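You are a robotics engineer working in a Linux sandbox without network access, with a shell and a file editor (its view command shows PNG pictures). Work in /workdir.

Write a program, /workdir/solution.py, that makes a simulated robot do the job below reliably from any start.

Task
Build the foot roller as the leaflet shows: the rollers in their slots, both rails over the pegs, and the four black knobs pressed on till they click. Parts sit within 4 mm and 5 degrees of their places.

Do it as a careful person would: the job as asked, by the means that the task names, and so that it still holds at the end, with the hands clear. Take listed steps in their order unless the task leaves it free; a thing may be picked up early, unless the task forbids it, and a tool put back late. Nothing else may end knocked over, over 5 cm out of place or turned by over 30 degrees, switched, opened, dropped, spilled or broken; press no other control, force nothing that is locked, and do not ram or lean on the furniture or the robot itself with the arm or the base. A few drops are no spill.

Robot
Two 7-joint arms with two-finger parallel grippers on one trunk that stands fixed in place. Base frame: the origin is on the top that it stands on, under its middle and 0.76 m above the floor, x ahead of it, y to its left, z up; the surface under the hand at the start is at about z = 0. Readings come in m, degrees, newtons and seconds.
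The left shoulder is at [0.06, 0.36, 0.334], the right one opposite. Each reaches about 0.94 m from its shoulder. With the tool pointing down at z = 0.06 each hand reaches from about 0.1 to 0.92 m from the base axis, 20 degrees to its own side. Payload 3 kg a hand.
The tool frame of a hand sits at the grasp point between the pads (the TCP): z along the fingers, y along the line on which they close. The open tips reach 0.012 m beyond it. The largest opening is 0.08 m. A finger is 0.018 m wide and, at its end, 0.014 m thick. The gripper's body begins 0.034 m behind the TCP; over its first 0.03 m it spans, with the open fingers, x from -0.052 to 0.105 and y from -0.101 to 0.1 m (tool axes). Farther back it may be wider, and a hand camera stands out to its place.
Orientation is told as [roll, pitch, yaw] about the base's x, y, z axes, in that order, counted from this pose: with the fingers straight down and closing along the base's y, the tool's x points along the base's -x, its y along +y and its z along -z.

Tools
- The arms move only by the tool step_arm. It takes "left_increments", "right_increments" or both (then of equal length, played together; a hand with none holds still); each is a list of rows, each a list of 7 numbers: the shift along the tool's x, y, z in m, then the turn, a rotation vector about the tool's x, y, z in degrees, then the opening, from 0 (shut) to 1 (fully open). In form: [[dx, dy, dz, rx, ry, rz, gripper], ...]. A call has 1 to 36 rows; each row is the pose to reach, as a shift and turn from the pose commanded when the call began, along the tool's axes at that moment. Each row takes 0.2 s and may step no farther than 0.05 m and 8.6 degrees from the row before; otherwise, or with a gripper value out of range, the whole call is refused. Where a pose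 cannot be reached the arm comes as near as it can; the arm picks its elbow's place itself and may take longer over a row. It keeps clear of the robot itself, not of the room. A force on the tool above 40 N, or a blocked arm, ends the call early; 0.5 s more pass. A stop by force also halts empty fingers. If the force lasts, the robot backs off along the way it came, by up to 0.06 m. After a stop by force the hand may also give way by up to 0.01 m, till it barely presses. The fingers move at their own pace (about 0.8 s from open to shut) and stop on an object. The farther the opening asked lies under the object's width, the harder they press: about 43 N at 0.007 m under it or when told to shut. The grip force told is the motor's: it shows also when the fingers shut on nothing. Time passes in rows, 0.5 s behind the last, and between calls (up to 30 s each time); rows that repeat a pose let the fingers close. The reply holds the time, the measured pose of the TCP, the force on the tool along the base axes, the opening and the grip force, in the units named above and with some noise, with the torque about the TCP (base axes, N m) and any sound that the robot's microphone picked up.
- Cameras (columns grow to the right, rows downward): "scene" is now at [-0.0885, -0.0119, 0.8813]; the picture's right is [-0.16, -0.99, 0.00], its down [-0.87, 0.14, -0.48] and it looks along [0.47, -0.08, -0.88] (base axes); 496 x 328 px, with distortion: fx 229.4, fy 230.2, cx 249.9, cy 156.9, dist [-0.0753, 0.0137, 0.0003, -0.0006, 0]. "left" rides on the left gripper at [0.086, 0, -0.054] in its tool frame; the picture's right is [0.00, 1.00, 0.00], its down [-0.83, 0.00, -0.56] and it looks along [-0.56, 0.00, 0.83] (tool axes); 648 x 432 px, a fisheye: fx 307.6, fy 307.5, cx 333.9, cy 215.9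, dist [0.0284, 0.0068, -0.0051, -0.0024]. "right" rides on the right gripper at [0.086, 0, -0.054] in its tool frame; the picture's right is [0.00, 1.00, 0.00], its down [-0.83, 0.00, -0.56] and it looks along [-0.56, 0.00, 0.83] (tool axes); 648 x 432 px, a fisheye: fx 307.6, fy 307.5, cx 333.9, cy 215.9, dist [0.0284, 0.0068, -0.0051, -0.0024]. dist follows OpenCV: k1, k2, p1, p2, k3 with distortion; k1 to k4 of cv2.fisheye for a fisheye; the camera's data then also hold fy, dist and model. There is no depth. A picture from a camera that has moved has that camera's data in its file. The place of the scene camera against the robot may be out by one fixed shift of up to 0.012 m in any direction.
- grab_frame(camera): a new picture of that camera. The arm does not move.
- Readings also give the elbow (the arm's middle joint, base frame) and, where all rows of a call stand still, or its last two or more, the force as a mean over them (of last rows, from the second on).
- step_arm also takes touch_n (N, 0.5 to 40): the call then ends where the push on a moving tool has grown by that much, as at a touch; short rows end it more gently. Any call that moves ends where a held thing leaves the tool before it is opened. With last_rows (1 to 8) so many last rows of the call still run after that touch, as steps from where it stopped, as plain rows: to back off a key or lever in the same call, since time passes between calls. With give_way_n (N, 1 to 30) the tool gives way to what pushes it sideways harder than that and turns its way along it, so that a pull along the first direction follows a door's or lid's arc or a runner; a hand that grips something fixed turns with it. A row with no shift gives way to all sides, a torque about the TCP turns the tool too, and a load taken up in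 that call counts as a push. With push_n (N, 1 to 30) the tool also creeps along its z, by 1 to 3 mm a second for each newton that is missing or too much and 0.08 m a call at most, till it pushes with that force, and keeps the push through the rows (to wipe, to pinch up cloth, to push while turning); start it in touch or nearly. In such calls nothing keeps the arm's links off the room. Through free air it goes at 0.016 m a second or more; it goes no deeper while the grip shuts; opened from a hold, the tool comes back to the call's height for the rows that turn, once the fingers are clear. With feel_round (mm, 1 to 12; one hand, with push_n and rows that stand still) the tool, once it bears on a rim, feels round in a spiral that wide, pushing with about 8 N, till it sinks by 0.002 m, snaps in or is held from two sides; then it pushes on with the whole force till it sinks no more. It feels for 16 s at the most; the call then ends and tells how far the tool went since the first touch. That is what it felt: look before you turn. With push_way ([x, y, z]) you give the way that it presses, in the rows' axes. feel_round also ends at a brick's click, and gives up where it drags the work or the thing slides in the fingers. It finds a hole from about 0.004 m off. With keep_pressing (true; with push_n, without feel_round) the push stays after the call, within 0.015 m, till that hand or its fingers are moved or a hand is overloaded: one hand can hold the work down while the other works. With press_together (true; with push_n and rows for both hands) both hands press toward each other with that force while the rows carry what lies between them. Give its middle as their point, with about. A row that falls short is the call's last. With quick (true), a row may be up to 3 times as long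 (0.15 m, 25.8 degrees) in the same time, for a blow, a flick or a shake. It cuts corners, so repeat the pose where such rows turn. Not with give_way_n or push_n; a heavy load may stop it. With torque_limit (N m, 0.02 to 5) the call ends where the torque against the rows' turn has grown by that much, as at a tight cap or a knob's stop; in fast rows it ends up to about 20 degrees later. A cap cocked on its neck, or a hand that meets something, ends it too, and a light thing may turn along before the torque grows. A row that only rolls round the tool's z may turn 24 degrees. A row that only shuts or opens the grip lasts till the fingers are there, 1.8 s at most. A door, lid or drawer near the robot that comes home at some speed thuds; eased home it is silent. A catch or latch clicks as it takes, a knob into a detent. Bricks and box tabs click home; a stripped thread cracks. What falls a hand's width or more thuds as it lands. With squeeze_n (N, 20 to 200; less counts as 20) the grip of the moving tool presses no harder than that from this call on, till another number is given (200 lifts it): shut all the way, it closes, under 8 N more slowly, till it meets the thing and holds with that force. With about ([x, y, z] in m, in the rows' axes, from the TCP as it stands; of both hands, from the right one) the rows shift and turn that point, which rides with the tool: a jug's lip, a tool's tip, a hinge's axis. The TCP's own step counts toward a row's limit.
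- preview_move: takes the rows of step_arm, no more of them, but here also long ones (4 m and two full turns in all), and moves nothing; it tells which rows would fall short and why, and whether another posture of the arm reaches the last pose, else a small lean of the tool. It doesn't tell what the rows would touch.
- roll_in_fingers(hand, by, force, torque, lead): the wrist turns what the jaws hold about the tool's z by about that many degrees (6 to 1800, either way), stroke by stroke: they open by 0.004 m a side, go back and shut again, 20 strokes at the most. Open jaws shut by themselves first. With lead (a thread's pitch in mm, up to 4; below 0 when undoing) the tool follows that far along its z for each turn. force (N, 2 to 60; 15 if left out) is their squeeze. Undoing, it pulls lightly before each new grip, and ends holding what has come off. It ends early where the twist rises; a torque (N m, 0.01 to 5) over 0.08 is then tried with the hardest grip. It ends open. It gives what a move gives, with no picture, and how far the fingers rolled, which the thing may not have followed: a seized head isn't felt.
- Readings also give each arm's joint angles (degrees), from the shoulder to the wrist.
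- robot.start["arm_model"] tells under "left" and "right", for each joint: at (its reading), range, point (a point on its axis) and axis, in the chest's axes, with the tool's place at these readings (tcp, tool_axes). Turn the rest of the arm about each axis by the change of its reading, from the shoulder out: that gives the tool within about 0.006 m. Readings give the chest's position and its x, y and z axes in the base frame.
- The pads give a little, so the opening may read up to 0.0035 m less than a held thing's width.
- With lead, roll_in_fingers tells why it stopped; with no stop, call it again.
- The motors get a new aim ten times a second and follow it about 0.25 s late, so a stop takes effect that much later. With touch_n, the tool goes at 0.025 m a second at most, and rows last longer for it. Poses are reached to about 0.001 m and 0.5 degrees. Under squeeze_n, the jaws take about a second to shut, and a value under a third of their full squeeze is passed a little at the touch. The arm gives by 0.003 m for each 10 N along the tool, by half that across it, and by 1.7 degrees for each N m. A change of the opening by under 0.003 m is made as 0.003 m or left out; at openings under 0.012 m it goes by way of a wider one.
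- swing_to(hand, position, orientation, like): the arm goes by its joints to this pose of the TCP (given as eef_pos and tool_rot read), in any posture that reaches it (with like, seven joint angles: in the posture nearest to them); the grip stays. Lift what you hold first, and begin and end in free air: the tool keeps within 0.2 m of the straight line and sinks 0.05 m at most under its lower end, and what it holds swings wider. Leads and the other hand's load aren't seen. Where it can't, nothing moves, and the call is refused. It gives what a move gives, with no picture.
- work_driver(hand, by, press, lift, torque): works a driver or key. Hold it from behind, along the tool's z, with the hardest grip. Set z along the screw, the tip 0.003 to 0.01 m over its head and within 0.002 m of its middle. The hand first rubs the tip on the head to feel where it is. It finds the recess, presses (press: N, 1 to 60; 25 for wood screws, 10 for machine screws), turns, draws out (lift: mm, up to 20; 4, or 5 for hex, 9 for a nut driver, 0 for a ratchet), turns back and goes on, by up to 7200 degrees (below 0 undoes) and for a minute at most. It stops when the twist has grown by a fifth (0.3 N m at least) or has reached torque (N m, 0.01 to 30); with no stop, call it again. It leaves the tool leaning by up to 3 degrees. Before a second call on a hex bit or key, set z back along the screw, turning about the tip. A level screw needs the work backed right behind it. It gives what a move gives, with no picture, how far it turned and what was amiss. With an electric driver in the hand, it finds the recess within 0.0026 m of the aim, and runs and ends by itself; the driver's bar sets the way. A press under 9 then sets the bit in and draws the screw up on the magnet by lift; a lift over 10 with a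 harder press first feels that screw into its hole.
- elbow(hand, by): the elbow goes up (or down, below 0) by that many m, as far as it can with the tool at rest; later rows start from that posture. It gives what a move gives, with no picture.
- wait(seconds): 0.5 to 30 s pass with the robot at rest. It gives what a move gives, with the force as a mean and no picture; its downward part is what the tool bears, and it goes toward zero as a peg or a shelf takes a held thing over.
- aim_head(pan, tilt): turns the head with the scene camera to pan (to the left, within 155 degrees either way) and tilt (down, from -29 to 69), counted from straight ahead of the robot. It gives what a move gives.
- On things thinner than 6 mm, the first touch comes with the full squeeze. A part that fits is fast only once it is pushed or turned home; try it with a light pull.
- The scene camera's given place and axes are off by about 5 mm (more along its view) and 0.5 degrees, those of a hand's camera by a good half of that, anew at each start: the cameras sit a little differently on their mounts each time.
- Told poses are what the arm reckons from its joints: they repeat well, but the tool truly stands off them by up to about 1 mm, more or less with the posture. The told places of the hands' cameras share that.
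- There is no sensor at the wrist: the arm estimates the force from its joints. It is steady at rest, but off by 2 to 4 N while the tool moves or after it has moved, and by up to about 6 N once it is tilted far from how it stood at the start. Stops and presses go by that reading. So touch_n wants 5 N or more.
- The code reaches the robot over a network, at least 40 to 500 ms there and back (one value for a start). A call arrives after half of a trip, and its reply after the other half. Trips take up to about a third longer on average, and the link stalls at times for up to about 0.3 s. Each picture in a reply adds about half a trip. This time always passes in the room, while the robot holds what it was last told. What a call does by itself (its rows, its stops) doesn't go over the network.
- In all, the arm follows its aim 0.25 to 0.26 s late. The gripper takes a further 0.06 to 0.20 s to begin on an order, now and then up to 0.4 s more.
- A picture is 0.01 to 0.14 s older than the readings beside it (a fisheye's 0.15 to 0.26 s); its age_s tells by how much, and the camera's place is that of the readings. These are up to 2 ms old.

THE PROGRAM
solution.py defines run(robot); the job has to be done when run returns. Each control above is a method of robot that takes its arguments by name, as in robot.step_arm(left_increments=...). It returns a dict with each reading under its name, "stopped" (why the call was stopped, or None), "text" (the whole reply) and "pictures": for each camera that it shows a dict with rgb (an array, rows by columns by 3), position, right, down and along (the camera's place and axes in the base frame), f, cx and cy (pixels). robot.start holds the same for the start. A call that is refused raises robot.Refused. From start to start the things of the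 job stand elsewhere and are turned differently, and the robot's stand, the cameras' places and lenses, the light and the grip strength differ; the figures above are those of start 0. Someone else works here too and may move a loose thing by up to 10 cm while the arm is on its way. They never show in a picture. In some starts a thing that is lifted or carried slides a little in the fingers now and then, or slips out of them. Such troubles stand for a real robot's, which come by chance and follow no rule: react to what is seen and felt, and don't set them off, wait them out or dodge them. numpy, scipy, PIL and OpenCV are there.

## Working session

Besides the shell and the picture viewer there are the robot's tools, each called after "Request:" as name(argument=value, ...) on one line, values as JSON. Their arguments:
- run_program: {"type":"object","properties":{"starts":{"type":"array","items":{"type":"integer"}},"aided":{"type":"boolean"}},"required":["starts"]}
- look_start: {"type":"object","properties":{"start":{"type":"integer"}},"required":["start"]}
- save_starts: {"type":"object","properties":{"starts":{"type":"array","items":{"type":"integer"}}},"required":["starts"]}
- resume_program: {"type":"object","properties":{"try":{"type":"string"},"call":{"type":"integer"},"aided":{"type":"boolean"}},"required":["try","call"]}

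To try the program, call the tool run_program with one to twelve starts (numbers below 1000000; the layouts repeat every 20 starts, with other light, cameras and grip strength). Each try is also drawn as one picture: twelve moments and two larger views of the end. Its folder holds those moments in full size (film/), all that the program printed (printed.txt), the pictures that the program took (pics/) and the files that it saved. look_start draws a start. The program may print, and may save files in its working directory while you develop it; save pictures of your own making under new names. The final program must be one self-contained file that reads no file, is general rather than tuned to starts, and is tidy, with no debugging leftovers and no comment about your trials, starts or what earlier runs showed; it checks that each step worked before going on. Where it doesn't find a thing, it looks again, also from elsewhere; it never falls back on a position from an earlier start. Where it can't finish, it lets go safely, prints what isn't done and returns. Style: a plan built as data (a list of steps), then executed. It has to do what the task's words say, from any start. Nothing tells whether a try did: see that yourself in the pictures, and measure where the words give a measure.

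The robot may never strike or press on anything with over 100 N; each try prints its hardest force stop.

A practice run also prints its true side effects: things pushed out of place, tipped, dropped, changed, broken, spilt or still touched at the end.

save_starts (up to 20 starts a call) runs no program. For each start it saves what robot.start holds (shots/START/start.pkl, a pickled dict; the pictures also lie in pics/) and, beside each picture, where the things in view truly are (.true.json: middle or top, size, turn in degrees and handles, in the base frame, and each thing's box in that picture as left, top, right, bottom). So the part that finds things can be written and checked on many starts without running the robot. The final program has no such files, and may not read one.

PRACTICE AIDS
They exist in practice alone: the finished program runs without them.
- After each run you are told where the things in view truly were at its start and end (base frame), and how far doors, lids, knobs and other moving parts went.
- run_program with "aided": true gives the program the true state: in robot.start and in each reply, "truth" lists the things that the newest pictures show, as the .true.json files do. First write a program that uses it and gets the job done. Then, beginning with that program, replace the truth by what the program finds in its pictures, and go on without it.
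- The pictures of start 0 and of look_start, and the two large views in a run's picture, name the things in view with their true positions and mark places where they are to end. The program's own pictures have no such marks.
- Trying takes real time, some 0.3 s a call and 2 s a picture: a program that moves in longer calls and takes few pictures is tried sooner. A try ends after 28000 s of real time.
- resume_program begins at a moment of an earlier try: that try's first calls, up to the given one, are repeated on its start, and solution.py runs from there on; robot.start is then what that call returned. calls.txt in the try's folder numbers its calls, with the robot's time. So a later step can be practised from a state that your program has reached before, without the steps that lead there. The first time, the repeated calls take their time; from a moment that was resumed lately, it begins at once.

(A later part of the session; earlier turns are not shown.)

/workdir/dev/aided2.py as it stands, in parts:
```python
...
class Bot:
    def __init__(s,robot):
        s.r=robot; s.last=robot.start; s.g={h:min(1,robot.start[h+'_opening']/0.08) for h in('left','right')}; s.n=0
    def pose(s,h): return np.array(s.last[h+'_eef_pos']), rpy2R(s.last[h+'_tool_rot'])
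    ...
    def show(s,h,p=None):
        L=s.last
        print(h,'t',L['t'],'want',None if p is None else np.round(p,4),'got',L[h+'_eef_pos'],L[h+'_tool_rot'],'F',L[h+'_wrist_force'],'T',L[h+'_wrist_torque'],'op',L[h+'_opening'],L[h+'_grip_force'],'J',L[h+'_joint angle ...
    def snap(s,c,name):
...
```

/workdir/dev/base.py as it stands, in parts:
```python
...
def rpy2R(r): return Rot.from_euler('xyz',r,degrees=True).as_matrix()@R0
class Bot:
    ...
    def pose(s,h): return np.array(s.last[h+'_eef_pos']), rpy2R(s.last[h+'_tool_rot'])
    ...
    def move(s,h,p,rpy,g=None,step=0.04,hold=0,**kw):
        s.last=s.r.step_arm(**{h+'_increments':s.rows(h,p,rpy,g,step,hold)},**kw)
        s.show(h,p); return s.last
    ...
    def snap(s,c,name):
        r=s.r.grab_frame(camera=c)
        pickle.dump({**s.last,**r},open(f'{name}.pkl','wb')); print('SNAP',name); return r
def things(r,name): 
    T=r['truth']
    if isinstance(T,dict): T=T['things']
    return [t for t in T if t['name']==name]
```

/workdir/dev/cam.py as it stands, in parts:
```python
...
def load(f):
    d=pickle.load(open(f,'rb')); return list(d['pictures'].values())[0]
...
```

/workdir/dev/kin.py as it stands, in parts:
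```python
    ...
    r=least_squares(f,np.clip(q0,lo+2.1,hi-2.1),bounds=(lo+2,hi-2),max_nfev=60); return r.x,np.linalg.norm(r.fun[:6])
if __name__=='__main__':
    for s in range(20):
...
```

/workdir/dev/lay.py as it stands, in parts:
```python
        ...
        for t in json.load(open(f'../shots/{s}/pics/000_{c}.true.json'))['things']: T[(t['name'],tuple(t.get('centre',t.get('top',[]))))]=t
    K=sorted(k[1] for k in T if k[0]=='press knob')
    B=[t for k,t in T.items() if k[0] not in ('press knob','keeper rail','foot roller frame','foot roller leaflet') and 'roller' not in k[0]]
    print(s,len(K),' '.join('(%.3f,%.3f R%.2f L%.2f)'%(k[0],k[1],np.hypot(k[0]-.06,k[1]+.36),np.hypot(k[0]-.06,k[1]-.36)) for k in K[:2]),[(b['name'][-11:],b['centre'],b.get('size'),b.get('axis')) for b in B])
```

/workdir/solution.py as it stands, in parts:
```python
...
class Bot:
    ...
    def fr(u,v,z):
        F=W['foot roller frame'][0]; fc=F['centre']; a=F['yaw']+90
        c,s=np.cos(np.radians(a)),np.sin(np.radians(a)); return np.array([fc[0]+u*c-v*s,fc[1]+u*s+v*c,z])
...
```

```bash
mkdir -p /workdir/dev/v && cd /workdir/dev && cat > v/vis.py <<'E'
import cv2
import numpy as np
from scipy.spatial.transform import Rotation

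MM = 0.001
DOWN = np.diag([-1.0, 1.0, -1.0])

def turn(rotvec):
    return Rotation.from_rotvec(rotvec).as_matrix()

def spin(degrees):
    return turn([0.0, 0.0, np.radians(degrees)])

class Pose:
    """A rigid placement: `axes` holds the axes as columns, `at` is the origin."""
    def __init__(self, at=(0.0, 0.0, 0.0), axes=np.eye(3)):
        self.at, self.axes = np.array(at, float), np.array(axes, float)
    def __matmul__(self, other):
        return Pose(self.out(other.at), self.axes @ other.axes)
    def inverse(self):
        return Pose(-self.at @ self.axes, self.axes.T)
    def out(self, points):
        return np.asarray(points) @ self.axes.T + self.at
    def into(self, points):
        return (np.asarray(points) - self.at) @ self.axes
    def nudged(self, change):
        return self @ Pose(change[:3], turn(change[3:]))
    @property
    def heading(self):
        return np.degrees(np.arctan2(self.axes[1, 0], self.axes[0, 0]))

def tool_pose(reply, hand):
    axes = Rotation.from_euler('xyz', reply[hand + '_tool_rot'], degrees=True).as_matrix()
    return Pose(reply[hand + '_eef_pos'], axes @ DOWN)

def told_mount(reply, hand):
    p = reply['pictures'][hand]
    axes = Rotation.from_matrix(np.array([p['right'], p['down'], p['along']]).T).as_matrix()
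    return tool_pose(reply, hand).inverse() @ Pose(p['position'], axes)

class View:
    def __init__(self, picture, tool, mount, opening):
        self.lens, self.tool, self.mount, self.opening = picture, tool, mount, opening
        self.image = cv2.GaussianBlur(picture['rgb'].astype(np.float32), (0, 0), 0.6)
    @property
    def camera(self):
        return self.tool @ self.mount
    def project(self, points, camera=None):
        q = (camera or self.camera).into(points)
        lens, k = self.lens, self.lens['dist']
        r = np.hypot(q[..., 0], q[..., 1]) + 1e-12
        a = np.arctan2(r, q[..., 2]); a2 = a * a
        s = a * (1 + a2 * (k[0] + a2 * (k[1] + a2 * (k[2] + a2 * k[3])))) / r
        return np.stack([lens['f'] * s * q[..., 0] + lens['cx'], lens['fy'] * s * q[..., 1] + lens['cy']], -1)
    def colours(self, pixels):
        p = pixels.reshape(len(pixels), -1, 2).astype(np.float32)
        return cv2.remap(self.image, p[..., 0], p[..., 1], cv2.INTER_LINEAR).reshape(*pixels.shape[:-1], 3)
    def inside(self, pixels, margin=4):
        rows, columns = self.image.shape[:2]
        x, y = pixels[..., 0], pixels[..., 1]
        return ((x > margin) & (x < columns - margin) & (y > margin) & (y < rows - margin)
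                & (np.hypot(x - self.lens['cx'], y - self.lens['cy']) < 1.02 * self.lens['f']))
    def sees(self, points):
        w = self.opening / 2
        hand = [[[-0.06, -0.11, -0.2], [0.045, 0.11, -0.031]],
                [[-0.011, w - MM, -0.04], [0.011, w + 0.016, 0.014]], [[-0.011, -w - 0.016, -0.04], [0.011, -w + MM, 0.014]],
                [[-0.012, w, -0.04], [0.012, w + 0.032, -0.006]], [[-0.012, -w - 0.032, -0.04], [0.012, -w, -0.006]]]
        return self.inside(self.project(points)) & ~hidden(self.tool.into(points), self.mount.at, hand)

def hidden(points, eye, boxes):
    """Which points have one of the boxes (low corner, high corner) between them and the eye."""
    if not len(boxes):
        return np.zeros(points.shape[:-1], bool)
    boxes = np.asarray(boxes)
    way = (eye - points)[..., None, :] + 1e-12
    a, b = (boxes[:, 0] - points[..., None, :]) / way, (boxes[:, 1] - points[..., None, :]) / way
    enter, leave = np.minimum(a, b).max(-1), np.maximum(a, b).min(-1)
    return ((enter < leave) & (leave > 0) & (enter < 1)).any(-1)

def segments(lines, spacing):
    points, tangents, tags = [], [], []
    for a, b, *tag in lines:
        a, b = np.array(a, float), np.array(b, float)
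        length = np.linalg.norm(b - a)
        count = max(1, round(length / spacing))
        share = (np.arange(count) + 0.5) / count
        points += list(a + np.outer(share, b - a)); tangents += [(b - a) / length] * count; tags += (tag or ['']) * count
    return np.array(points), np.array(tangents), np.array(tags)

def find_edges(view, pixels, normals, reach, member=None):
    steps = np.arange(-reach - 3, reach + 3.01, 0.5)
    sideways = normals[:, ::-1] * [1, -1]
    line = pixels[:, None] + steps[None, :, None] * normals[:, None]
    profile = np.mean([view.colours(line + s * sideways[:, None]) for s in (-1.5, -0.5, 0.5, 1.5)], 0)
    before, after = profile[:, 3:-7], profile[:, 7:-3]
    strength = np.linalg.norm(after - before, axis=-1) / ((after + before).mean(-1) + 30)
    offsets = steps[5:-5]
    worth = np.minimum(strength, 0.15 + 0.2 * strength)
    if member:
        belongs = member(profile)
        worth = worth * np.clip(belongs[:, :-10] - belongs[:, 10:], 0, 1)
    peak = (strength[:, 1:-1] >= strength[:, :-2]) & (strength[:, 1:-1] > strength[:, 2:])
    best = 1 + np.argmax(worth[:, 1:-1] * peak * np.exp(-0.5 * (offsets[1:-1] / reach) ** 2), 1)
    row = np.arange(len(pixels))
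    left, top, right = (strength[row, best + k] for k in (-1, 0, 1))
    fine = np.clip(0.25 * (right - left) / (2 * top - left - right + 1e-9), -0.25, 0.25)
    return offsets[best] + fine, np.clip((worth[row, best] - 0.02) / 0.06, 0, 1) * peak[row, best - 1]
E
cat > t1.py <<'E'
import sys,pickle,numpy as np,cv2
sys.path.insert(0,'v')
from vis import *
from scipy.optimize import least_squares
np.set_printoptions(precision=2,suppress=True,linewidth=200)
def getview(run,name,start):
    d=pickle.load(open(f'../runs/{run}/{name}.pkl','rb')); h=list(d['pictures'])[0]
    S=pickle.load(open(f'../shots/{start}/start.pkl','rb'))
    v=View(d['pictures'][h],tool_pose(d,h),Pose([0.086,0,-0.054],np.array([[0,1,0],[-0.8268,0,-0.5625],[-0.5625,0,0.8268]]).T),d[h+'_opening']); v.d=d
    return v
def truth(v,name):
    T=v.d['truth']; T=T['things'] if isinstance(T,dict) else T
    return [t for t in T if t['name']==name]
G0=dict(L=0.138,VO=0.081,VI=0.063,H=0.044,P=0.0436,SW=0.004,CH=0.0015,FL=0.006,PR=0.0035,PU=0.0872,PV=0.072,FE=0.138)
def frame_lines(G,eye):
    L,VO,VI,H,P,SW,CH,FL,PR=[G[k] for k in 'L VO VI H P SW CH FL PR'.split()]
    S=(np.arange(6)-2.5)*P; lo=np.r_[-L,S+SW+CH]; hi=np.r_[S-SW-CH,L]; lines=[]
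    for s in (-1,1):
        for a,b in zip(lo,hi):
            lines+=[([a+.002,s*VO,H],[b-.002,s*VO,H],'outer'),([a+.002,s*VI,H],[b-.002,s*VI,H],'inner')]
        for e in (-1,1):
            lines+=[([e*L,s*.065,H],[e*L,s*.079,H],'end')]
            for u in S:
                f=e*(eye[0]-u)/(eye[2]-H)
                if f>0.7: lines.append(([u+e*(SW+CH),s*.065,H],[u+e*(SW+CH),s*.078,H],'slottop'))
                else: lines.append(([u+e*SW,s*.065,H-CH],[u+e*SW,s*.078,H-CH],'slot'))
            for w,t in ((VO,'upO'),(VI,'upI')):
                if (e*eye[0]>L)!=((s*eye[1]>w)==(w==VO)): lines.append(([e*L,s*w,0.012],[e*L,s*w,0.04],t))
            c=np.array([e*G['PU'],s*G['PV']]); d=eye[:2]-c; n=np.array([-d[1],d[0]])/np.hypot(*d)
            if np.hypot(*d)>0.4*(eye[2]-H):
              for k in (-1,1): lines.append(([*(c+k*PR*n),0.048],[*(c+k*PR*n),0.062],'peg'))
        lines+=[([-.13,s*VI,FL],[.13,s*VI,FL],'floor')] if s*eye[1]<VI-0.02 else []
        lines+=[([-.13,s*VO,0],[.13,s*VO,0],'foot')] if s*eye[1]>VO+0.02 else []
        lines+=[([s*G['FE'],-.06,FL],[s*G['FE'],.06,FL],'floorend')]
    return lines
WALLS=[[[-.137,.064,0],[.137,.080,.0415]],[[-.137,-.080,0],[.137,-.064,.0415]]]
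def draw(v,P,N,off,w,f,crop=None,s=3):
    im=cv2.resize(np.clip(v.lens['rgb']*1.4,0,255).astype(np.uint8),None,fx=s,fy=s,interpolation=cv2.INTER_CUBIC)
    for p,n,o,ww in zip(P,N,off,w):
        a=tuple(int(round(x*16)) for x in (p+0.5)*s-0.5); b=tuple(int(round(x*16)) for x in (p+n*o+0.5)*s-0.5)
        if ww>0.1: cv2.line(im,a,b,(255,0,0),1,cv2.LINE_AA,4)
        cv2.circle(im,a,16,(0,255,255) if ww>0.1 else (0,0,255),-1,cv2.LINE_AA,4)
    return im[::-1,::-1]
def calib(views,F,geom=(),use=None,G=None):
    G=dict(G or G0); m0=views[0].mount; x=np.zeros(9+len(geom)); F0=F
    def unpack(x):
        g=dict(G); 
        for k,d in zip(geom,x[9:]): g[k]+=d
        return F0.nudged([x[0],x[1],0,0,0,x[2]]),m0.nudged(x[3:9]),g
    for reach in (8,6,4,3,2,2):
        F,m,g=unpack(x); obs=[]
        for v in views:
            v.mount=m; eye=F.into(v.camera.at); lines=frame_lines(g,eye); cnt=[max(1,round(np.linalg.norm(np.subtract(l[0],l[1]))/0.004)) for l in lines]
            P,T,tag=segments(lines,0.004); ok=v.sees(F.out(P))&~hidden(P,eye,WALLS)
            if use: ok&=np.isin(tag,use)
            px=v.project(F.out(P[ok])); t=v.project(F.out(P[ok]+T[ok]*MM))-px; n=t[:,::-1]*[1,-1]/np.linalg.norm(t,axis=1)[:,None]
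            off,w=find_edges(v,px,n,reach); obs.append((v,eye,cnt,ok,px+off[:,None]*n,n,w,tag[ok],px,off))
        def res(x):
            F,m,g=unpack(x); r=[]
            for v,eye,cnt,ok,tgt,n,w,*_ in obs:
                P=np.vstack([np.array(l[0])+np.outer((np.arange(c)+.5)/c,np.subtract(l[1],l[0])) for l,c in zip(frame_lines(g,eye),cnt)]) if geom else segments(frame_lines(g,eye),0.004)[0]
                r.append(((v.project(F.out(P[ok]),v.tool@m)-tgt)*n).sum(1)*np.sqrt(w))
            return np.r_[np.concatenate(r),x[3:6]/0.01,x[6:9]/0.02,x[9:]/0.01]
        x=least_squares(res,x,loss='cauchy',f_scale=reach/4,x_scale=1e-3,max_nfev=6).x
    F,m,g=unpack(x)
    return F,m,g,x,obs
if __name__=='__main__':
  for run,st in [('004_start0',0),('006_start16',16),('006_start7',7),('006_start11',11),('006_start4',4)]:
    views=[getview(run,f'calR{k}',st) for k in range(3)]
    T=truth(views[0],'foot roller frame')[0]; F=Pose([*T['centre'][:2],0],spin(T['yaw']+90))
    geom='L VO VI P SW FL PR PU PV FE'.split()
    F,m,g,x,obs=calib(views,F,geom)
    print(run,'dF',x[:2]*1000,np.degrees(x[2]).round(2),'mount',m.at*1000,np.degrees(x[6:9]),{k:round(g[k]*1000,2) for k in geom})
    tags=np.concatenate([o[7] for o in obs]); off=np.concatenate([o[9] for o in obs]); w=np.concatenate([o[6] for o in obs])
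    print('   ',' '.join('%s %.2f/%.2f'%(t,np.mean(w[tags==t]>0.3),np.median(abs(off[(tags==t)&(w>0.3)]))) for t in np.unique(tags)))
    if st==16:
        ims=[draw(o[0],o[8],o[5],o[9],o[6],'') for o in obs]; cv2.imwrite('../pics/m.png',np.vstack([ims[0][330:1296,500:1500],ims[2][500:1200,450:1450]])[...,::-1])
E
time python3 t1.py
```

```text
004_start0 dF [-0.1   0.55] -0.46 mount [ 86.89  -2.82 -63.83] [ 0.18  0.08 -0.06] {'L': np.float64(143.32), 'VO': np.float64(84.48), 'VI': np.float64(65.59), 'P': np.float64(45.81), 'SW': np.float64(4.69), 'FL': np.float64(8.63), 'PR': np.float64(4.21), 'PU': np.float64(91.37), 'PV': np.float64(74.79), 'FE': np.float64(137.9)}
    end 1.00/0.34 floorend 0.97/0.11 inner 1.00/0.13 outer 0.96/0.19 peg 0.72/0.21 slot 0.97/0.34 slottop 1.00/0.45 upI 1.00/0.19 upO 1.00/0.23
006_start16 dF [ 0.55 -0.14] -0.03 mount [ 88.1   -0.2  -59.75] [0.14 0.09 0.09] {'L': np.float64(139.21), 'VO': np.float64(81.96), 'VI': np.float64(63.67), 'P': np.float64(44.37), 'SW': np.float64(4.72), 'FL': np.float64(8.58), 'PR': np.float64(3.98), 'PU': np.float64(88.51), 'PV': np.float64(72.65), 'FE': np.float64(134.63)}
    end 0.96/0.17 floor 0.96/0.56 floorend 0.95/0.15 inner 0.98/0.17 outer 0.90/0.22 peg 0.83/0.39 slot 0.99/0.30 slottop 0.92/1.10 upI 1.00/0.21 upO 1.00/0.78
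006_start7 dF [-0.06  0.59] -17.39 mount [ 83.45  29.23 -65.11] [-0.18 -9.62 14.58] {'L': np.float64(141.06), 'VO': np.float64(83.19), 'VI': np.float64(64.53), 'P': np.float64(44.96), 'SW': np.float64(4.76), 'FL': np.float64(10.13), 'PR': np.float64(4.21), 'PU': np.float64(89.78), 'PV': np.float64(73.47), 'FE': np.float64(134.85)}
    end 0.83/0.29 floor 0.94/0.79 floorend 0.95/0.20 inner 0.99/0.19 outer 0.88/0.18 peg 0.90/0.28 slot 0.97/0.27 slottop 0.92/1.41 upI 0.93/0.26 upO 1.00/1.39Traceback (most recent call last):
  File "/workdir/dev/t1.py", line 72, in <module>
    F,m,g,x,obs=calib(views,F,geom)
                ~~~~~^^^^^^^^^^^^^^
  File "/workdir/dev/t1.py", line 64, in calib
    x=least_squares(res,x,loss='cauchy',f_scale=reach/4,x_scale=1e-3,max_nfev=6).x
      ~~~~~~~~~~~~~^^^^^^^^^^^^^^^^^^^^^^^^^^^^^^^^^^^^^^^^^^^^^^^^^^^^^^^^^^^^^
    return func(*args, **kwargs)
    result = trf(vector_fun.fun, vector_fun.jac, x0, f0, J0, lb, ub, ftol, xtol,
                 gtol, max_nfev, x_scale, loss_function, tr_solver,
                 tr_options.copy(), verbose, callback=callback_wrapped)
    return trf_no_bounds(
        fun, jac, x0, f0, J0, ftol, xtol, gtol, max_nfev, x_scale,
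        loss_function, tr_solver, tr_options, verbose, callback=callback)
    f_new = fun(x_new)
    self._update_fun()
    ~~~~~~~~~~~~~~~~^^
    self.f = self.fun_wrapped(xp_copy(self.x))
             ~~~~~~~~~~~~~~~~^^^^^^^^^^^^^^^^^
    return np.atleast_1d(self.fun(x))
                         ~~~~~~~~^^^
    return self.f(x, *self.args, **self.kwargs)
           ~~~~~~^^^^^^^^^^^^^^^^^^^^^^^^^^^^^^
  File "/workdir/dev/t1.py", line 62, in res
    r.append(((v.project(F.out(P[ok]),v.tool@m)-tgt)*n).sum(1)*np.sqrt(w))
                               ~^^^^
IndexError: boolean index did not match indexed array along axis 0; size of axis is 346 but size of corresponding boolean axis is 441

real	0m4.659s
user	0m8.559s
sys	0m0.154s
```

View /workdir/pics/m.png

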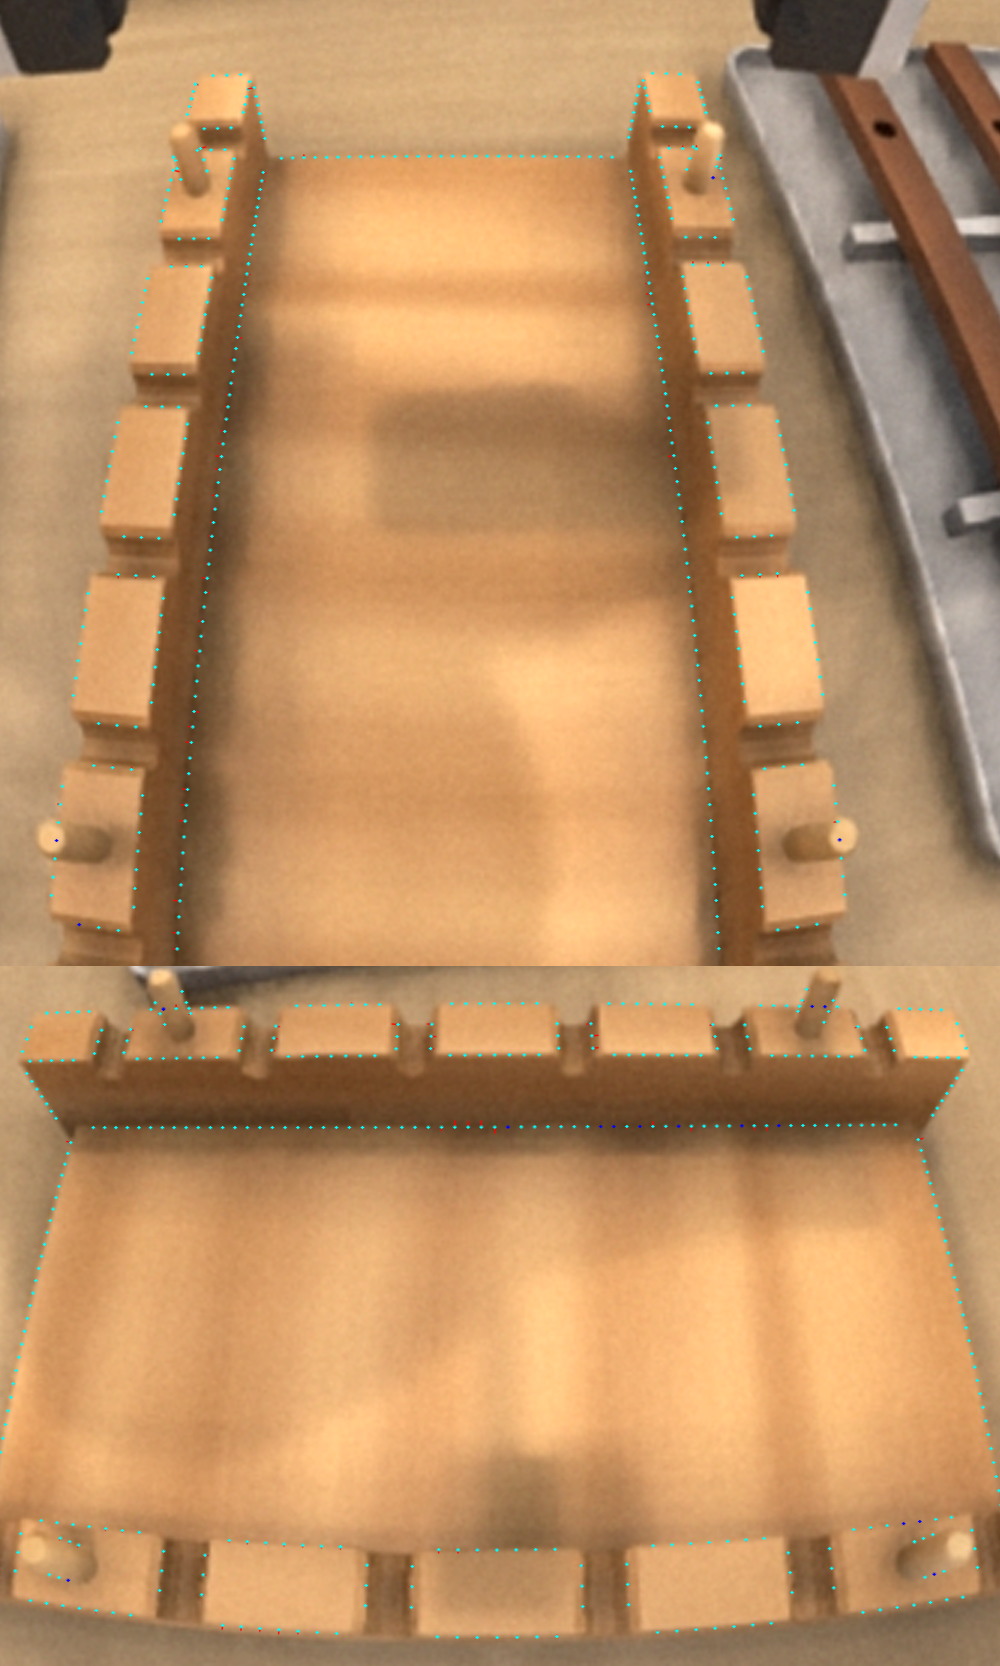

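```bash
cd /workdir/dev && python3 - <<'E'
import re
s=open('t1.py').read()
s=s.replace("P=0.0436,SW=0.004,CH=0.0015,FL=0.006,PR=0.0035,PU=0.0872,PV=0.072,FE=0.138","P=0.044,SW=0.0045,CH=0.0015,FL=0.008,PR=0.004,PU=0.088,PV=0.072,FE=0.1335")
s=s.replace("if f>0.7: lines","if e*(eye[0]-(round(u/P-.5)+.5)*.044)/(eye[2]-.044)>0.7: lines")
s=s.replace("(e*eye[0]>L)!=((s*eye[1]>w)==(w==VO))","(e*eye[0]>.138)!=((s*eye[1]>(.081 if w==VO else .063))==(w==VO))").replace("s*eye[1]<VI-0.02","s*eye[1]<.043").replace("s*eye[1]>VO+0.02","s*eye[1]>.101")
s=s.replace("if np.hypot(*d)>0.4*(eye[2]-H)","if np.hypot(eye[0]-e*.088,eye[1]-s*.072)>0.4*(eye[2]-.044)")
s=s.replace("views=[getview(run,f'calR{k}',st) for k in range(3)]","views=[getview(run,n,st) for n in ['calR0','calR1','calR2']+(['over'] if st else [])+['ro0_hover','ro0_above'][1:]]")
s=s.replace("geom='L VO VI P SW FL PR PU PV FE'","geom='VO VI P SW CH FL PR PU PV FE'").replace("round(g[k]*1000,2)","float(round(g[k]*1000,2))")
s=s.replace("ok=v.sees(F.out(P))&~hidden(P,eye,WALLS)","ok=v.sees(F.out(P))&~hidden(P,eye,WALLS)\n            if v.opening<0.03: ok&=~hidden(v.tool.into(F.out(P)),m.at,[[[-.064,-.015,-.012],[.064,.015,.02]],[[-.082,-.005,0],[.082,.005,.009]]])")
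open('t1.py','w').write(s)
E
time python3 t1.py
```

```text
004_start0 dF [-0.08  0.58] -0.43 mount [ 83.71  -2.83 -55.54] [ 0.07  0.13 -0.07] {'VO': 81.03, 'VI': 62.97, 'P': 43.97, 'SW': 4.51, 'CH': 1.51, 'FL': 10.75, 'PR': 4.02, 'PU': 87.89, 'PV': 71.97, 'FE': 132.0}
    end 1.00/0.12 floor 0.96/0.62 floorend 0.94/0.18 inner 0.99/0.16 outer 0.93/0.26 peg 0.75/0.32 slot 0.96/0.29 slottop 0.87/0.53 upI 1.00/0.50 upO 1.00/0.31
006_start16 dF [ 0.57 -0.11] -0.03 mount [ 87.75  -0.56 -56.7 ] [-0.09  0.18  0.09] {'VO': 80.77, 'VI': 62.78, 'P': 43.75, 'SW': 4.59, 'CH': 1.14, 'FL': 10.34, 'PR': 3.94, 'PU': 87.55, 'PV': 71.79, 'FE': 131.97}
    end 0.98/0.19 floor 0.97/0.62 floorend 0.95/0.24 inner 0.98/0.16 outer 0.93/0.21 peg 0.92/0.37 slot 0.99/0.35 slottop 0.79/0.69 upI 1.00/0.53 upO 0.97/0.92
006_start7 dF [-0.31  0.61] -0.12 mount [ 86.44   2.59 -60.3 ] [-0.23  0.18  0.39] {'VO': 81.17, 'VI': 63.02, 'P': 43.82, 'SW': 4.71, 'CH': 0.89, 'FL': 10.78, 'PR': 4.13, 'PU': 87.94, 'PV': 72.04, 'FE': 132.1}
    end 0.92/0.31 floor 0.93/0.55 floorend 0.95/0.30 inner 0.99/0.20 outer 0.90/0.27 peg 0.92/0.45 slot 0.97/0.51 slottop 0.85/1.20 upI 0.90/0.34 upO 1.00/0.89
006_start11 dF [-0.33 -0.3 ] 0.17 mount [ 85.97   1.   -50.98] [0.   0.19 0.28] {'VO': 80.87, 'VI': 62.92, 'P': 44.04, 'SW': 4.54, 'CH': 1.74, 'FL': 10.6, 'PR': 4.0, 'PU': 88.1, 'PV': 71.93, 'FE': 131.98}
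    end 1.00/0.24 floor 0.95/0.62 floorend 0.96/0.17 inner 0.99/0.23 outer 0.91/0.31 peg 1.00/0.30 slot 0.97/0.43 slottop 0.81/0.82 upI 1.00/0.58 upO 0.97/0.35
006_start4 dF [0.59 0.15] -0.12 mount [ 88.     2.   -57.81] [ 0.08  0.12 -0.03] {'VO': 81.12, 'VI': 63.08, 'P': 44.04, 'SW': 4.56, 'CH': 1.5, 'FL': 10.83, 'PR': 4.01, 'PU': 87.99, 'PV': 72.27, 'FE': 132.14}
    end 0.91/0.23 floor 0.98/0.36 floorend 0.98/0.28 inner 0.97/0.38 outer 0.95/0.35 peg 0.97/0.43 slot 0.98/0.51 slottop 0.91/0.50 upI 1.00/0.42 upO 1.00/0.38
real	0m10.383s
user	0m19.492s
sys	0m0.104s
```

```bash
cd /workdir/dev && cat > t2.py <<'E'
from t1 import *
import t1
t1.G0.update(FL=0.0105,FE=0.132)
def calib2(views,F,lens=False,perview=0):
    G=t1.G0; m0=views[0].mount; x=np.zeros(12+6*len(views)*(perview>0)); F0=F; L0=dict(views[0].lens)
    def setv(x):
        m=m0.nudged(x[3:9]); cams=[]
        for i,v in enumerate(views):
            v.mount=m; v.lens={**v.lens,'f':L0['f']*(1+x[9]*lens),'fy':L0['fy']*(1+x[9]*lens),'cx':L0['cx']+300*x[10]*lens,'cy':L0['cy']+300*x[11]*lens}
            cams.append((v.tool.nudged(x[12+6*i:18+6*i]) if perview else v.tool)@m)
        return F0.nudged([x[0],x[1],0,0,0,x[2]]),m,cams
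    for reach in (8,6,4,3,2,2):
        F,m,cams=setv(x); obs=[]
        for v,c in zip(views,cams):
            eye=F.into(v.camera.at); P,T,tag=segments(frame_lines(G,eye),0.004); ok=v.sees(F.out(P))&~hidden(P,eye,WALLS)
            if v.opening<0.03: ok&=~hidden(v.tool.into(F.out(P)),m.at,[[[-.064,-.015,-.012],[.064,.015,.02]],[[-.082,-.005,0],[.082,.005,.009]]])
            px=v.project(F.out(P[ok]),c); t=v.project(F.out(P[ok]+T[ok]*MM),c)-px; n=t[:,::-1]*[1,-1]/np.linalg.norm(t,axis=1)[:,None]
            off,w=find_edges(v,px,n,reach); obs.append((v,P[ok],px+off[:,None]*n,n,w,tag[ok],px,off))
        def res(x):
            F,m,cams=setv(x)
            r=[((v.project(F.out(P),c)-tgt)*n).sum(1)*np.sqrt(w) for (v,P,tgt,n,w,*_),c in zip(obs,cams)]
            return np.r_[np.concatenate(r),x[3:6]/0.01,x[6:9]/0.02,x[9:12]/0.1,x[12:]/np.tile([.001]*3+[.002]*3,(len(x)-12)//6)/(perview or 1)]
        x=least_squares(res,x,loss='cauchy',f_scale=reach/4,x_scale=1e-3,max_nfev=6).x
    F,m,cams=setv(x)
    return F,m,x,obs
if __name__=='__main__':
  ims=[]
  for run,st in [('004_start0',0),('006_start16',16),('006_start7',7),('006_start11',11),('006_start4',4)]:
   for lens,pv in ((False,0),(True,0),(False,1),(True,1)):
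    views=[getview(run,n,st) for n in ['calR0','calR1','calR2']+(['over'] if st else [])+['ro0_above']]
    T=truth(views[0],'foot roller frame')[0]; F=Pose([*T['centre'][:2],0],spin(T['yaw']+90))
    F,m,x,obs=calib2(views,F,lens,pv)
    print(st,lens,pv,'dF',x[:2]*1000,np.degrees(x[2]).round(2),'mount',m.at*1000,np.degrees(x[6:9]),'lens',x[9:12]*[100,300,300],'res',np.array([np.median(abs(o[7][o[4]>.3])) for o in obs]))
    if pv and lens: print((x[12:].reshape(-1,6)*[1000,1000,1000,57,57,57]))
    if lens and pv:
        v=views[0]; y,z=np.meshgrid(np.arange(-.06,.06,.0001),np.arange(-.012,.016,.0001))
        im=v.colours(v.project(v.tool.out(np.stack([y*0+.009,-y,z],-1))))
        im=np.clip(im*1.5,0,255).astype(np.uint8); im[::20,:]=im[::20,:]*.6+[0,100,0]; im[:,::20]=im[:,::20]*.6+[0,100,0]; im[120]=255; im[:,[200,1000]]=255; ims.append(im)
  cv2.imwrite('../pics/m.png',np.vstack(ims)[...,::-1])
E
time python3 t2.py
```

```text
0 False 0 dF [-0.09  0.59] -0.71 mount [ 83.56  -2.4  -55.55] [ 0.11 -0.04  0.16] lens [0. 0. 0.] res [0.3  0.27 0.34 0.27]
0 True 0 dF [-0.09  0.59] -0.88 mount [ 83.43  -2.14 -55.46] [ 0.1  -0.09  0.3 ] lens [-0.08  0.23  0.14] res [0.29 0.27 0.33 0.27]
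0 False 1 dF [0.03 0.02] -0.73 mount [ 83.8   -2.61 -55.65] [ 0.14 -0.01  0.17] lens [-0. -0. -0.] res [0.28 0.26 0.26 0.23]
0 True 1 dF [0.06 0.01] -0.63 mount [ 84.11  -2.84 -56.43] [-0.08 -0.11  0.08] lens [ 0.34 -0.83  1.32] res [0.28 0.25 0.25 0.17]
[[-0.35  0.15  0.1   0.2  -0.07  0.  ]
 [ 0.35 -0.05 -0.28  0.01  0.01  0.05]
 [-0.17 -0.36 -0.17 -0.37  0.02 -0.04]
 [ 0.15  0.14  0.43 -0.02  0.   -0.  ]]
16 False 0 dF [ 0.6  -0.14] 0.08 mount [ 88.17  -0.6  -57.01] [-0.13  0.21 -0.02] lens [0. 0. 0.] res [0.28 0.38 0.3  0.34 0.24]
16 True 0 dF [ 0.61 -0.14] 0.07 mount [ 88.12  -0.68 -56.66] [ 0.01  0.11 -0.01] lens [-0.13 -0.64 -0.92] res [0.28 0.37 0.32 0.31 0.24]
16 False 1 dF [ 0.59 -1.23] 0.15 mount [ 88.58  -0.61 -57.2 ] [-0.12  0.23 -0.09] lens [ 0. -0. -0.] res [0.31 0.3  0.27 0.25 0.23]
16 True 1 dF [ 0.65 -1.22] 0.28 mount [ 88.72  -1.04 -57.8 ] [-0.29  0.07 -0.2 ] lens [ 0.2  -1.54  1.25] res [0.33 0.29 0.27 0.26 0.19]
[[-0.5  -0.01  0.01  0.42  0.01  0.  ]
 [-0.35 -0.27 -0.13 -0.46  0.13  0.02]
 [ 0.3  -0.09  0.09  0.01 -0.01  0.09]
 [ 0.04  0.39 -0.63  0.32  0.01 -0.06]
 [ 0.69  0.05  0.47 -0.03 -0.12 -0.02]]
7 False 0 dF [-0.41  0.58] -0.08 mount [ 86.37   2.57 -60.07] [-0.21  0.19  0.35] lens [0. 0. 0.] res [0.48 0.32 0.39 0.35 0.31]
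7 True 0 dF [-0.42  0.59] -0.34 mount [ 86.01   2.87 -59.69] [-0.35 -0.14  0.55] lens [-0.24 -1.16  0.79] res [0.48 0.34 0.37 0.35 0.28]
7 False 1 dF [-0.27 -0.27] 0.19 mount [ 87.     2.43 -60.16] [-0.22  0.2   0.05] lens [ 0. -0. -0.] res [0.31 0.27 0.32 0.29 0.25]
7 True 1 dF [-0.39 -0.25] 0.13 mount [ 86.8    2.55 -60.62] [-0.69  0.12  0.08] lens [ 0.15 -0.26  2.69] res [0.31 0.26 0.33 0.29 0.24]
[[-0.17  0.11  0.14  0.19  0.2  -0.04]
 [-0.17 -0.11  0.11 -0.49 -0.01 -0.04]
 [ 0.02  0.28 -0.61 -0.02  0.22  0.03]
 [ 0.03  0.04 -1.26  0.03 -0.05  0.01]
 [ 0.47 -0.33  0.17 -0.21  0.    0.03]]
11 False 0 dF [-0.33 -0.29] 0.15 mount [ 86.04   1.01 -51.04] [-0.    0.19  0.28] lens [0. 0. 0.] res [0.3  0.36 0.36 0.38 0.3 ]
11 True 0 dF [-0.31 -0.28] 0.08 mount [ 86.02   0.82 -51.12] [-0.07 -0.27  0.34] lens [ 0.03 -2.61  0.39] res [0.33 0.35 0.36 0.38 0.26]
11 False 1 dF [-0.38 -0.99] 0.84 mount [ 86.39   0.36 -51.31] [ 0.06  0.49 -0.28] lens [-0.  0. -0.] res [0.26 0.27 0.33 0.29 0.3 ]
11 True 1 dF [-0.15 -0.96] 0.96 mount [ 86.41  -0.12 -52.15] [-0.35  0.26 -0.38] lens [ 0.34 -1.76  2.32] res [0.28 0.24 0.33 0.3  0.23]
[[-0.36  0.07  0.19  0.21 -0.03 -0.02]
 [-0.43  0.01 -0.06 -0.26  0.12 -0.22]
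 [ 0.02 -0.03 -0.1   0.    0.16  0.05]
 [ 0.66  0.19 -0.73  0.52 -0.03  0.01]
 [ 0.76 -0.29  0.36 -0.01  0.   -0.01]]
4 False 0 dF [0.56 0.17] -0.12 mount [ 87.75   1.98 -57.54] [ 0.12  0.12 -0.02] lens [0. 0. 0.] res [0.32 0.32 0.47 0.44 0.39]
4 True 0 dF [0.6  0.17] -0.17 mount [ 87.88   1.84 -57.57] [ 0.32 -0.33  0.01] lens [ 0.07 -2.53 -1.19] res [0.32 0.29 0.47 0.44 0.45]
4 False 1 dF [ 0.35 -0.08] -0.33 mount [ 87.44   2.48 -57.73] [0.16 0.01 0.13] lens [ 0. -0. -0.] res [0.3  0.29 0.35 0.41 0.4 ]
4 True 1 dF [ 0.42 -0.11] -0.31 mount [ 87.92   2.33 -58.4 ] [ 0.03 -0.12  0.11] lens [ 0.32 -0.77  0.64] res [0.29 0.27 0.36 0.4  0.4 ]
[[-0.1   0.05 -0.02  0.14  0.15  0.01]
 [-0.04  0.11 -0.02 -0.02 -0.01 -0.08]
 [-0.37 -0.1   0.02 -0.02  0.29  0.19]
 [ 0.21  0.   -0.74  0.01 -0.   -0.07]
 [ 0.26 -0.04  0.3   0.   -0.03  0.05]]
real	0m9.867s
user	0m19.281s
sys	0m0.128s
```

View /workdir/pics/m.png

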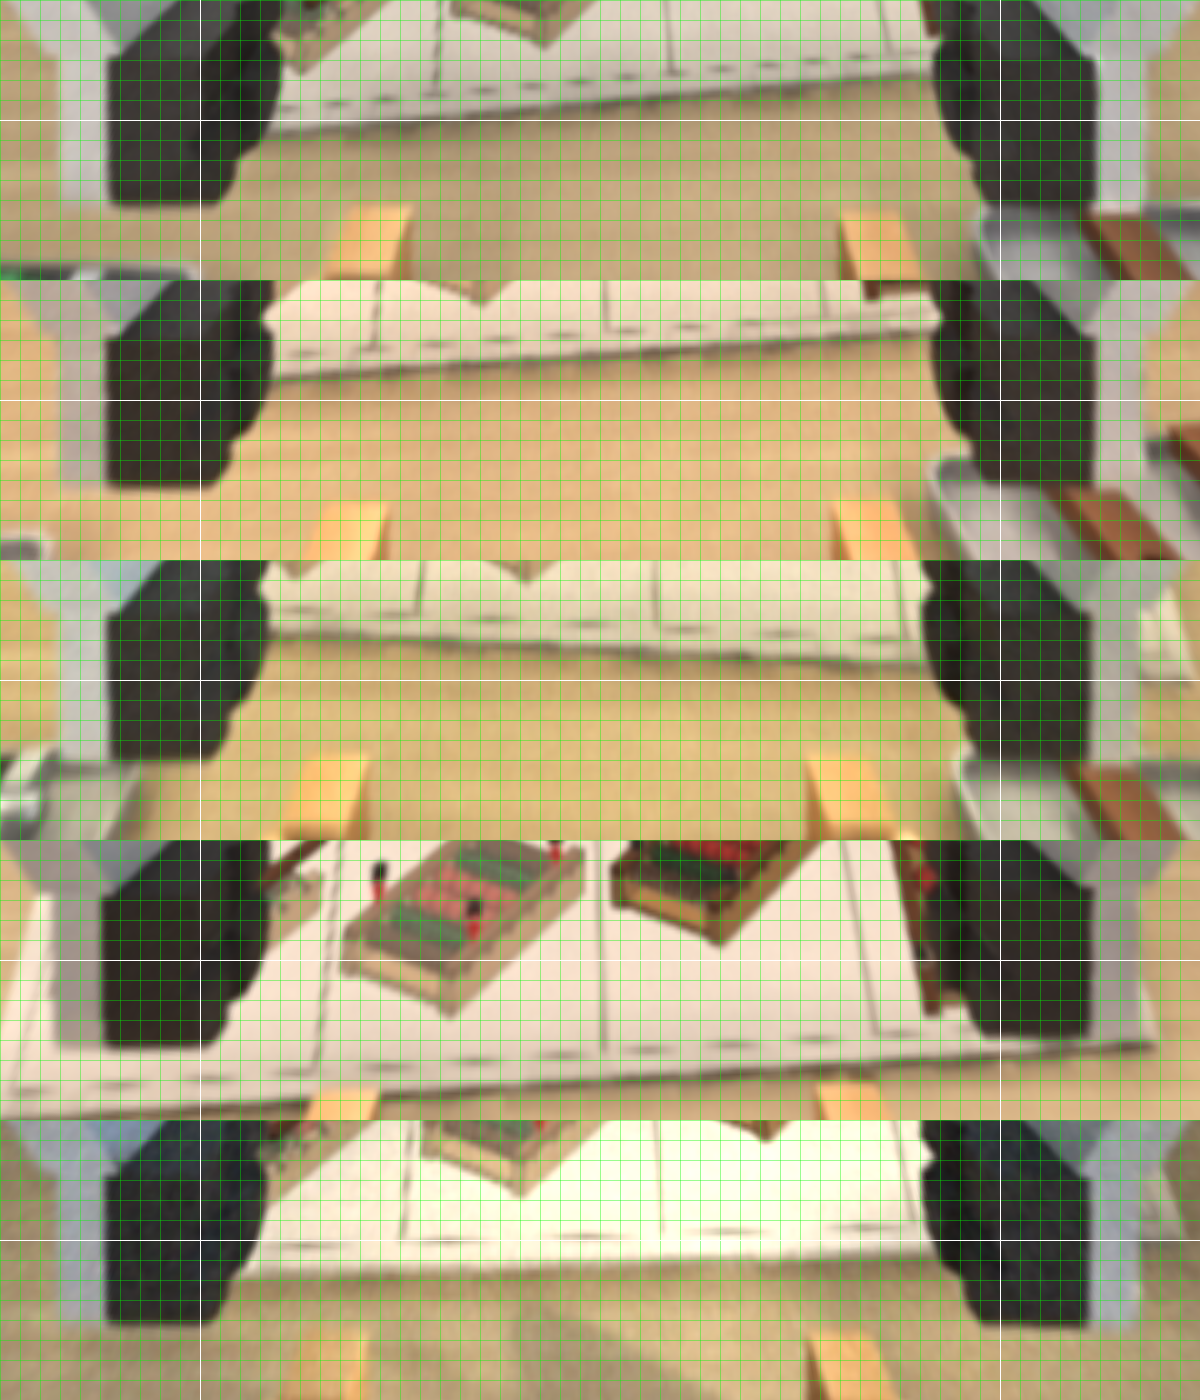

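```bash
cd /workdir/dev && cat > t3.py <<'E'
from t1 import *
import json,glob
import matplotlib; matplotlib.use('Agg'); import matplotlib.pyplot as plt
M=Pose([0.086,0,-0.054],np.array([[0,1,0],[-0.8268,0,-0.5625],[-0.5625,0,0.8268]]).T)
def chroma(c): 
    l=np.log(c+4); return np.stack([l[...,0]-l[...,1],l[...,1]-l[...,2],np.log(c.mean(-1)+4)],-1)
def table(v):
    x,y=np.meshgrid(np.arange(0.1,0.6,0.004),np.arange(-0.45,0.35,0.004)); P=np.stack([x,y,0*x],-1).reshape(-1,3); P=P[v.sees(P)]
    c=chroma(v.colours(v.project(P))); m=np.array([0.14,0.26])
    for r in (0.15,0.1,0.06,0.05,0.04,0.04,0.04):
        k=np.hypot(*(c[:,:2]-m).T)<r; m=np.median(c[k,:2],0)
    return np.median(c[k],0)
rng=np.random.default_rng(0); C={}
for s in range(20):
    S=pickle.load(open(f'../shots/{s}/start.pkl','rb'))
    for h in('left','right'):
        v=View(S['pictures'][h],tool_pose(S,h),M,0.08); tb=table(v); print(s,h,tb,end=' | ' if h=='left' else '\n')
        for t in json.load(open(f'../shots/{s}/pics/000_{h}.true.json'))['things']:
            n=t['name']
            if 'centre' not in t or 'yaw' not in t: continue
            F=Pose(t['centre'],spin(t['yaw'])); u=rng.uniform(-1,1,(40,3))
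            if n.endswith(' roller'): P=u*[0.003,0.05,0.003]
            elif n=='keeper rail': P=u*[0.002,0.07,0]+[0,0,.005]
            elif n=='press knob': P=u[:10]*.002
            elif n=='foot roller frame': P=np.r_[u*[0.02,.1,0]+[0,0,-.024],u*[.002,.01,0]+[.072,0,.01],u*[.002,.01,0]+[-.072,0,.01]]
            else: continue
            P=F.out(P); P=P[v.sees(P)]
            if len(P): C.setdefault(n,[]).append(chroma(v.colours(v.project(P)))-tb)
fig,ax=plt.subplots(1,2,figsize=(16,8))
for n in C:
    c=np.vstack(C[n]); print(n,len(c),np.percentile(c,[5,50,95],axis=0).T.tolist().__repr__() and np.percentile(c,[5,50,95],axis=0).T.round(2).tolist())
    ax[0].plot(c[:,0],c[:,1],'.',ms=2,label=n); ax[1].plot(c[:,0],c[:,2],'.',ms=2)
ax[0].legend(markerscale=6); ax[0].grid(); ax[1].grid(); plt.tight_layout(); plt.savefig('../pics/m.png',dpi=90)
E
python3 t3.py
```

```text
Traceback (most recent call last):
  File "/workdir/dev/t3.py", line 3, in <module>
    import matplotlib; matplotlib.use('Agg'); import matplotlib.pyplot as plt
    ^^^^^^^^^^^^^^^^^
ModuleNotFoundError: No module named 'matplotlib'
```

View /workdir/pics/m.png

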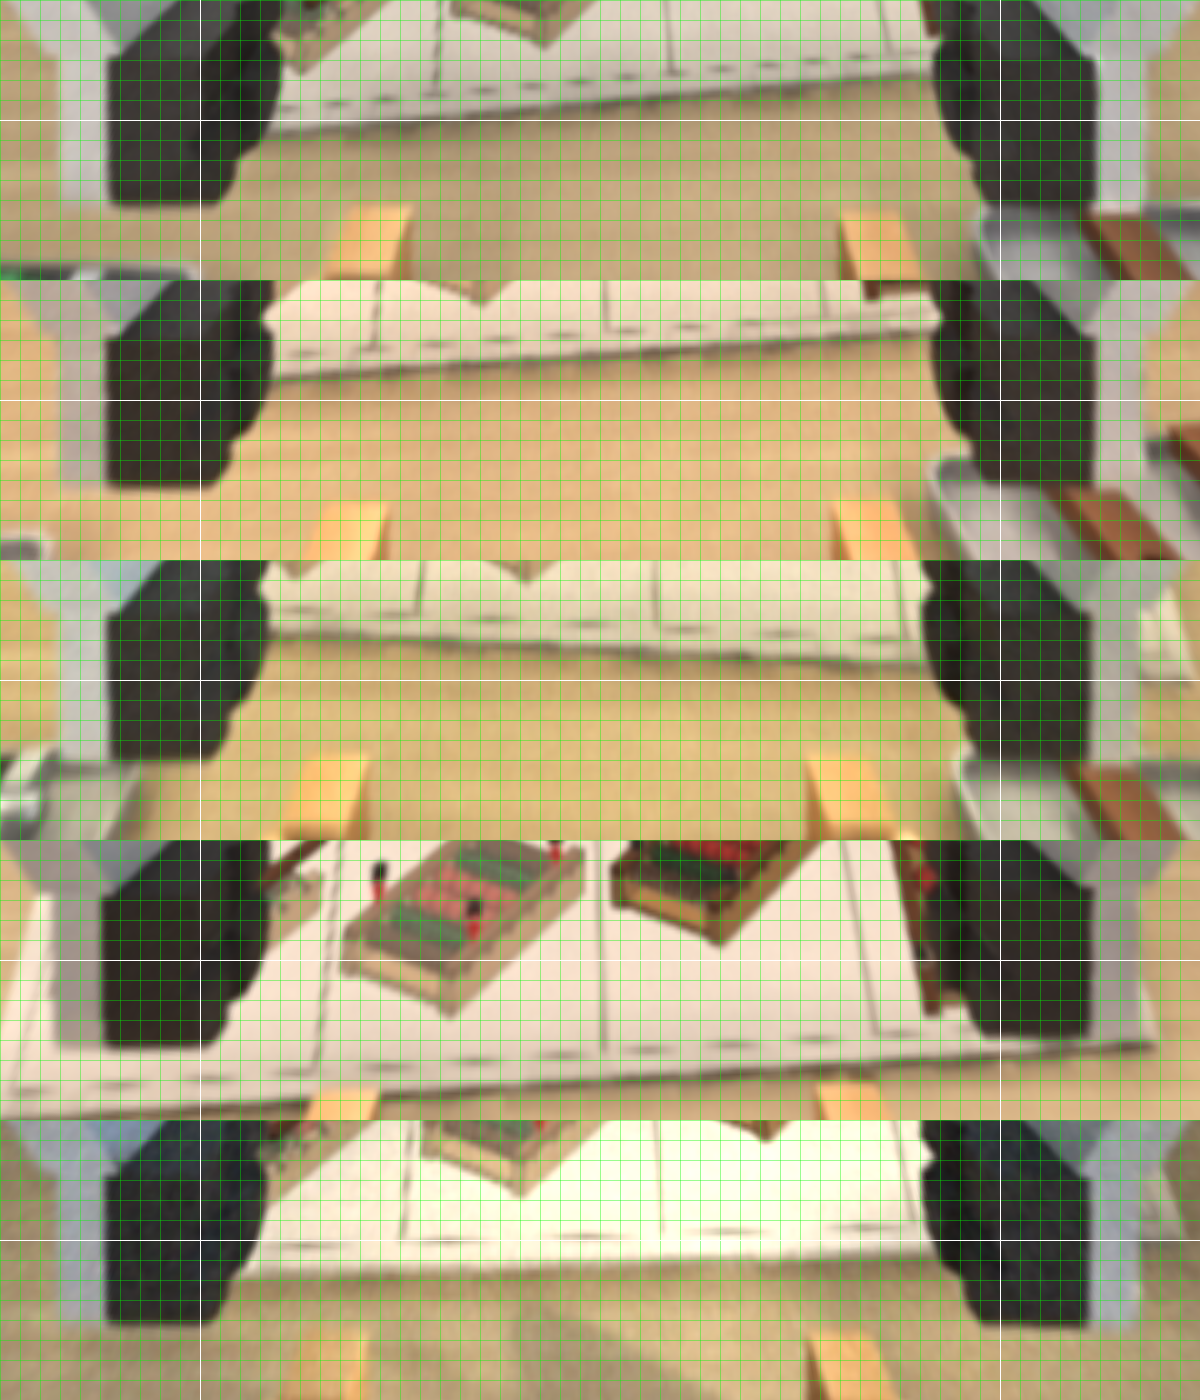

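```bash
cd /workdir && cat dev/base.py > solution.py && cat >> solution.py <<'E'
PARK={'left':[0.42,0.52,0.38],'right':[0.42,-0.52,0.38]}
def run(robot):
    b=Bot(robot); b.show=lambda *a:None
    for h in ('left','right'):
        p,_=b.pose(h); b.move(h,[p[0],p[1],0.36],[0,0,0]); b.move(h,PARK[h],[0,0,0])
    for h,s in (('right',1),('left',-1)):
        b.move(h,[0.4,-0.3*s,0.35],[0,0,0]); b.move(h,[0.27,-0.06,0.33],[0,0,0],hold=1); S=b.snap(h,h+'_over')
        F=things(S,'foot roller frame')[0]; fc=F['centre']; a=F['yaw']+90
        c,n=np.cos(np.radians(a)),np.sin(np.radians(a)); fr=lambda u,v,z:[fc[0]+u*c-v*n,fc[1]+u*n+v*c,z]
        for k,(u,v,z,y) in enumerate([(-0.02,0,0.17,0),(0,0.02*s,0.13,90*s),(0.02,0,0.17,170*s)]):
            b.move(h,fr(u,v,z),[0,0,a+y],hold=1); b.snap(h,f'{h}_cal{k}')
        b.move(h,fr(0,0,0.2),[0,0,90*s])
        if h=='right': b.move(h,[0.4,-0.3*s,0.3],[0,0,0]); b.move(h,PARK[h],[0,0,0])
    if abs(robot.start['left_eef_pos'][0]-0.5526)>1e-3: return
    b.move('left',[0.33,-0.15,0.15],[0,0,-120])
    for park in ([0.42,-0.52,0.38],[0.62,-0.45,0.45],[0.45,-0.38,0.62],[0.3,-0.75,0.45]):
        b.move('right',park,[0,0,0]); print('PARK',park,b.last['right_eef_pos'],b.last['right_joint angles'])
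        for x,y in ((0.206,-0.315),(0.242,-0.309),(0.27,-0.32),(0.252,-0.362),(0.267,-0.402),(0.25,-0.413),(0.31,-0.413)):
            out=[]
            for yaw in (-90,-105,-120,-135,-150,-165,-180):
                p0,Ra=b.pose('left'); L=np.hypot(x-.06,y-.36); t=0 if L<0.78 else 10
                d=np.array([x-.06,y-.36,0])/L; Rb=Rot.from_rotvec(np.radians(t)*np.cross(d,[0,0,1])).as_matrix()@rpy2R([0,0,yaw])
                rv=Rot.from_matrix(Ra.T@Rb).as_rotvec(degrees=True)
                rows=[[*map(float,Ra.T@(np.array(p)-p0)),*map(float,rv),0.5] for p in ([x,y,0.08],[x,y,0.022])]
                r=robot.preview_move(left_increments=rows); k=[k for k in r if 'fall short' in k]
                out.append('ok' if not k else str(r[k[0]])[:110].replace("the arm would meet the robot's body",'BODY').replace('short by','').replace('degrees','').replace(' (1 is at the shoulder)',''))
            print((x,y),' | '.join(o[:34] for o in out))
E
```

```text
(no output)
```

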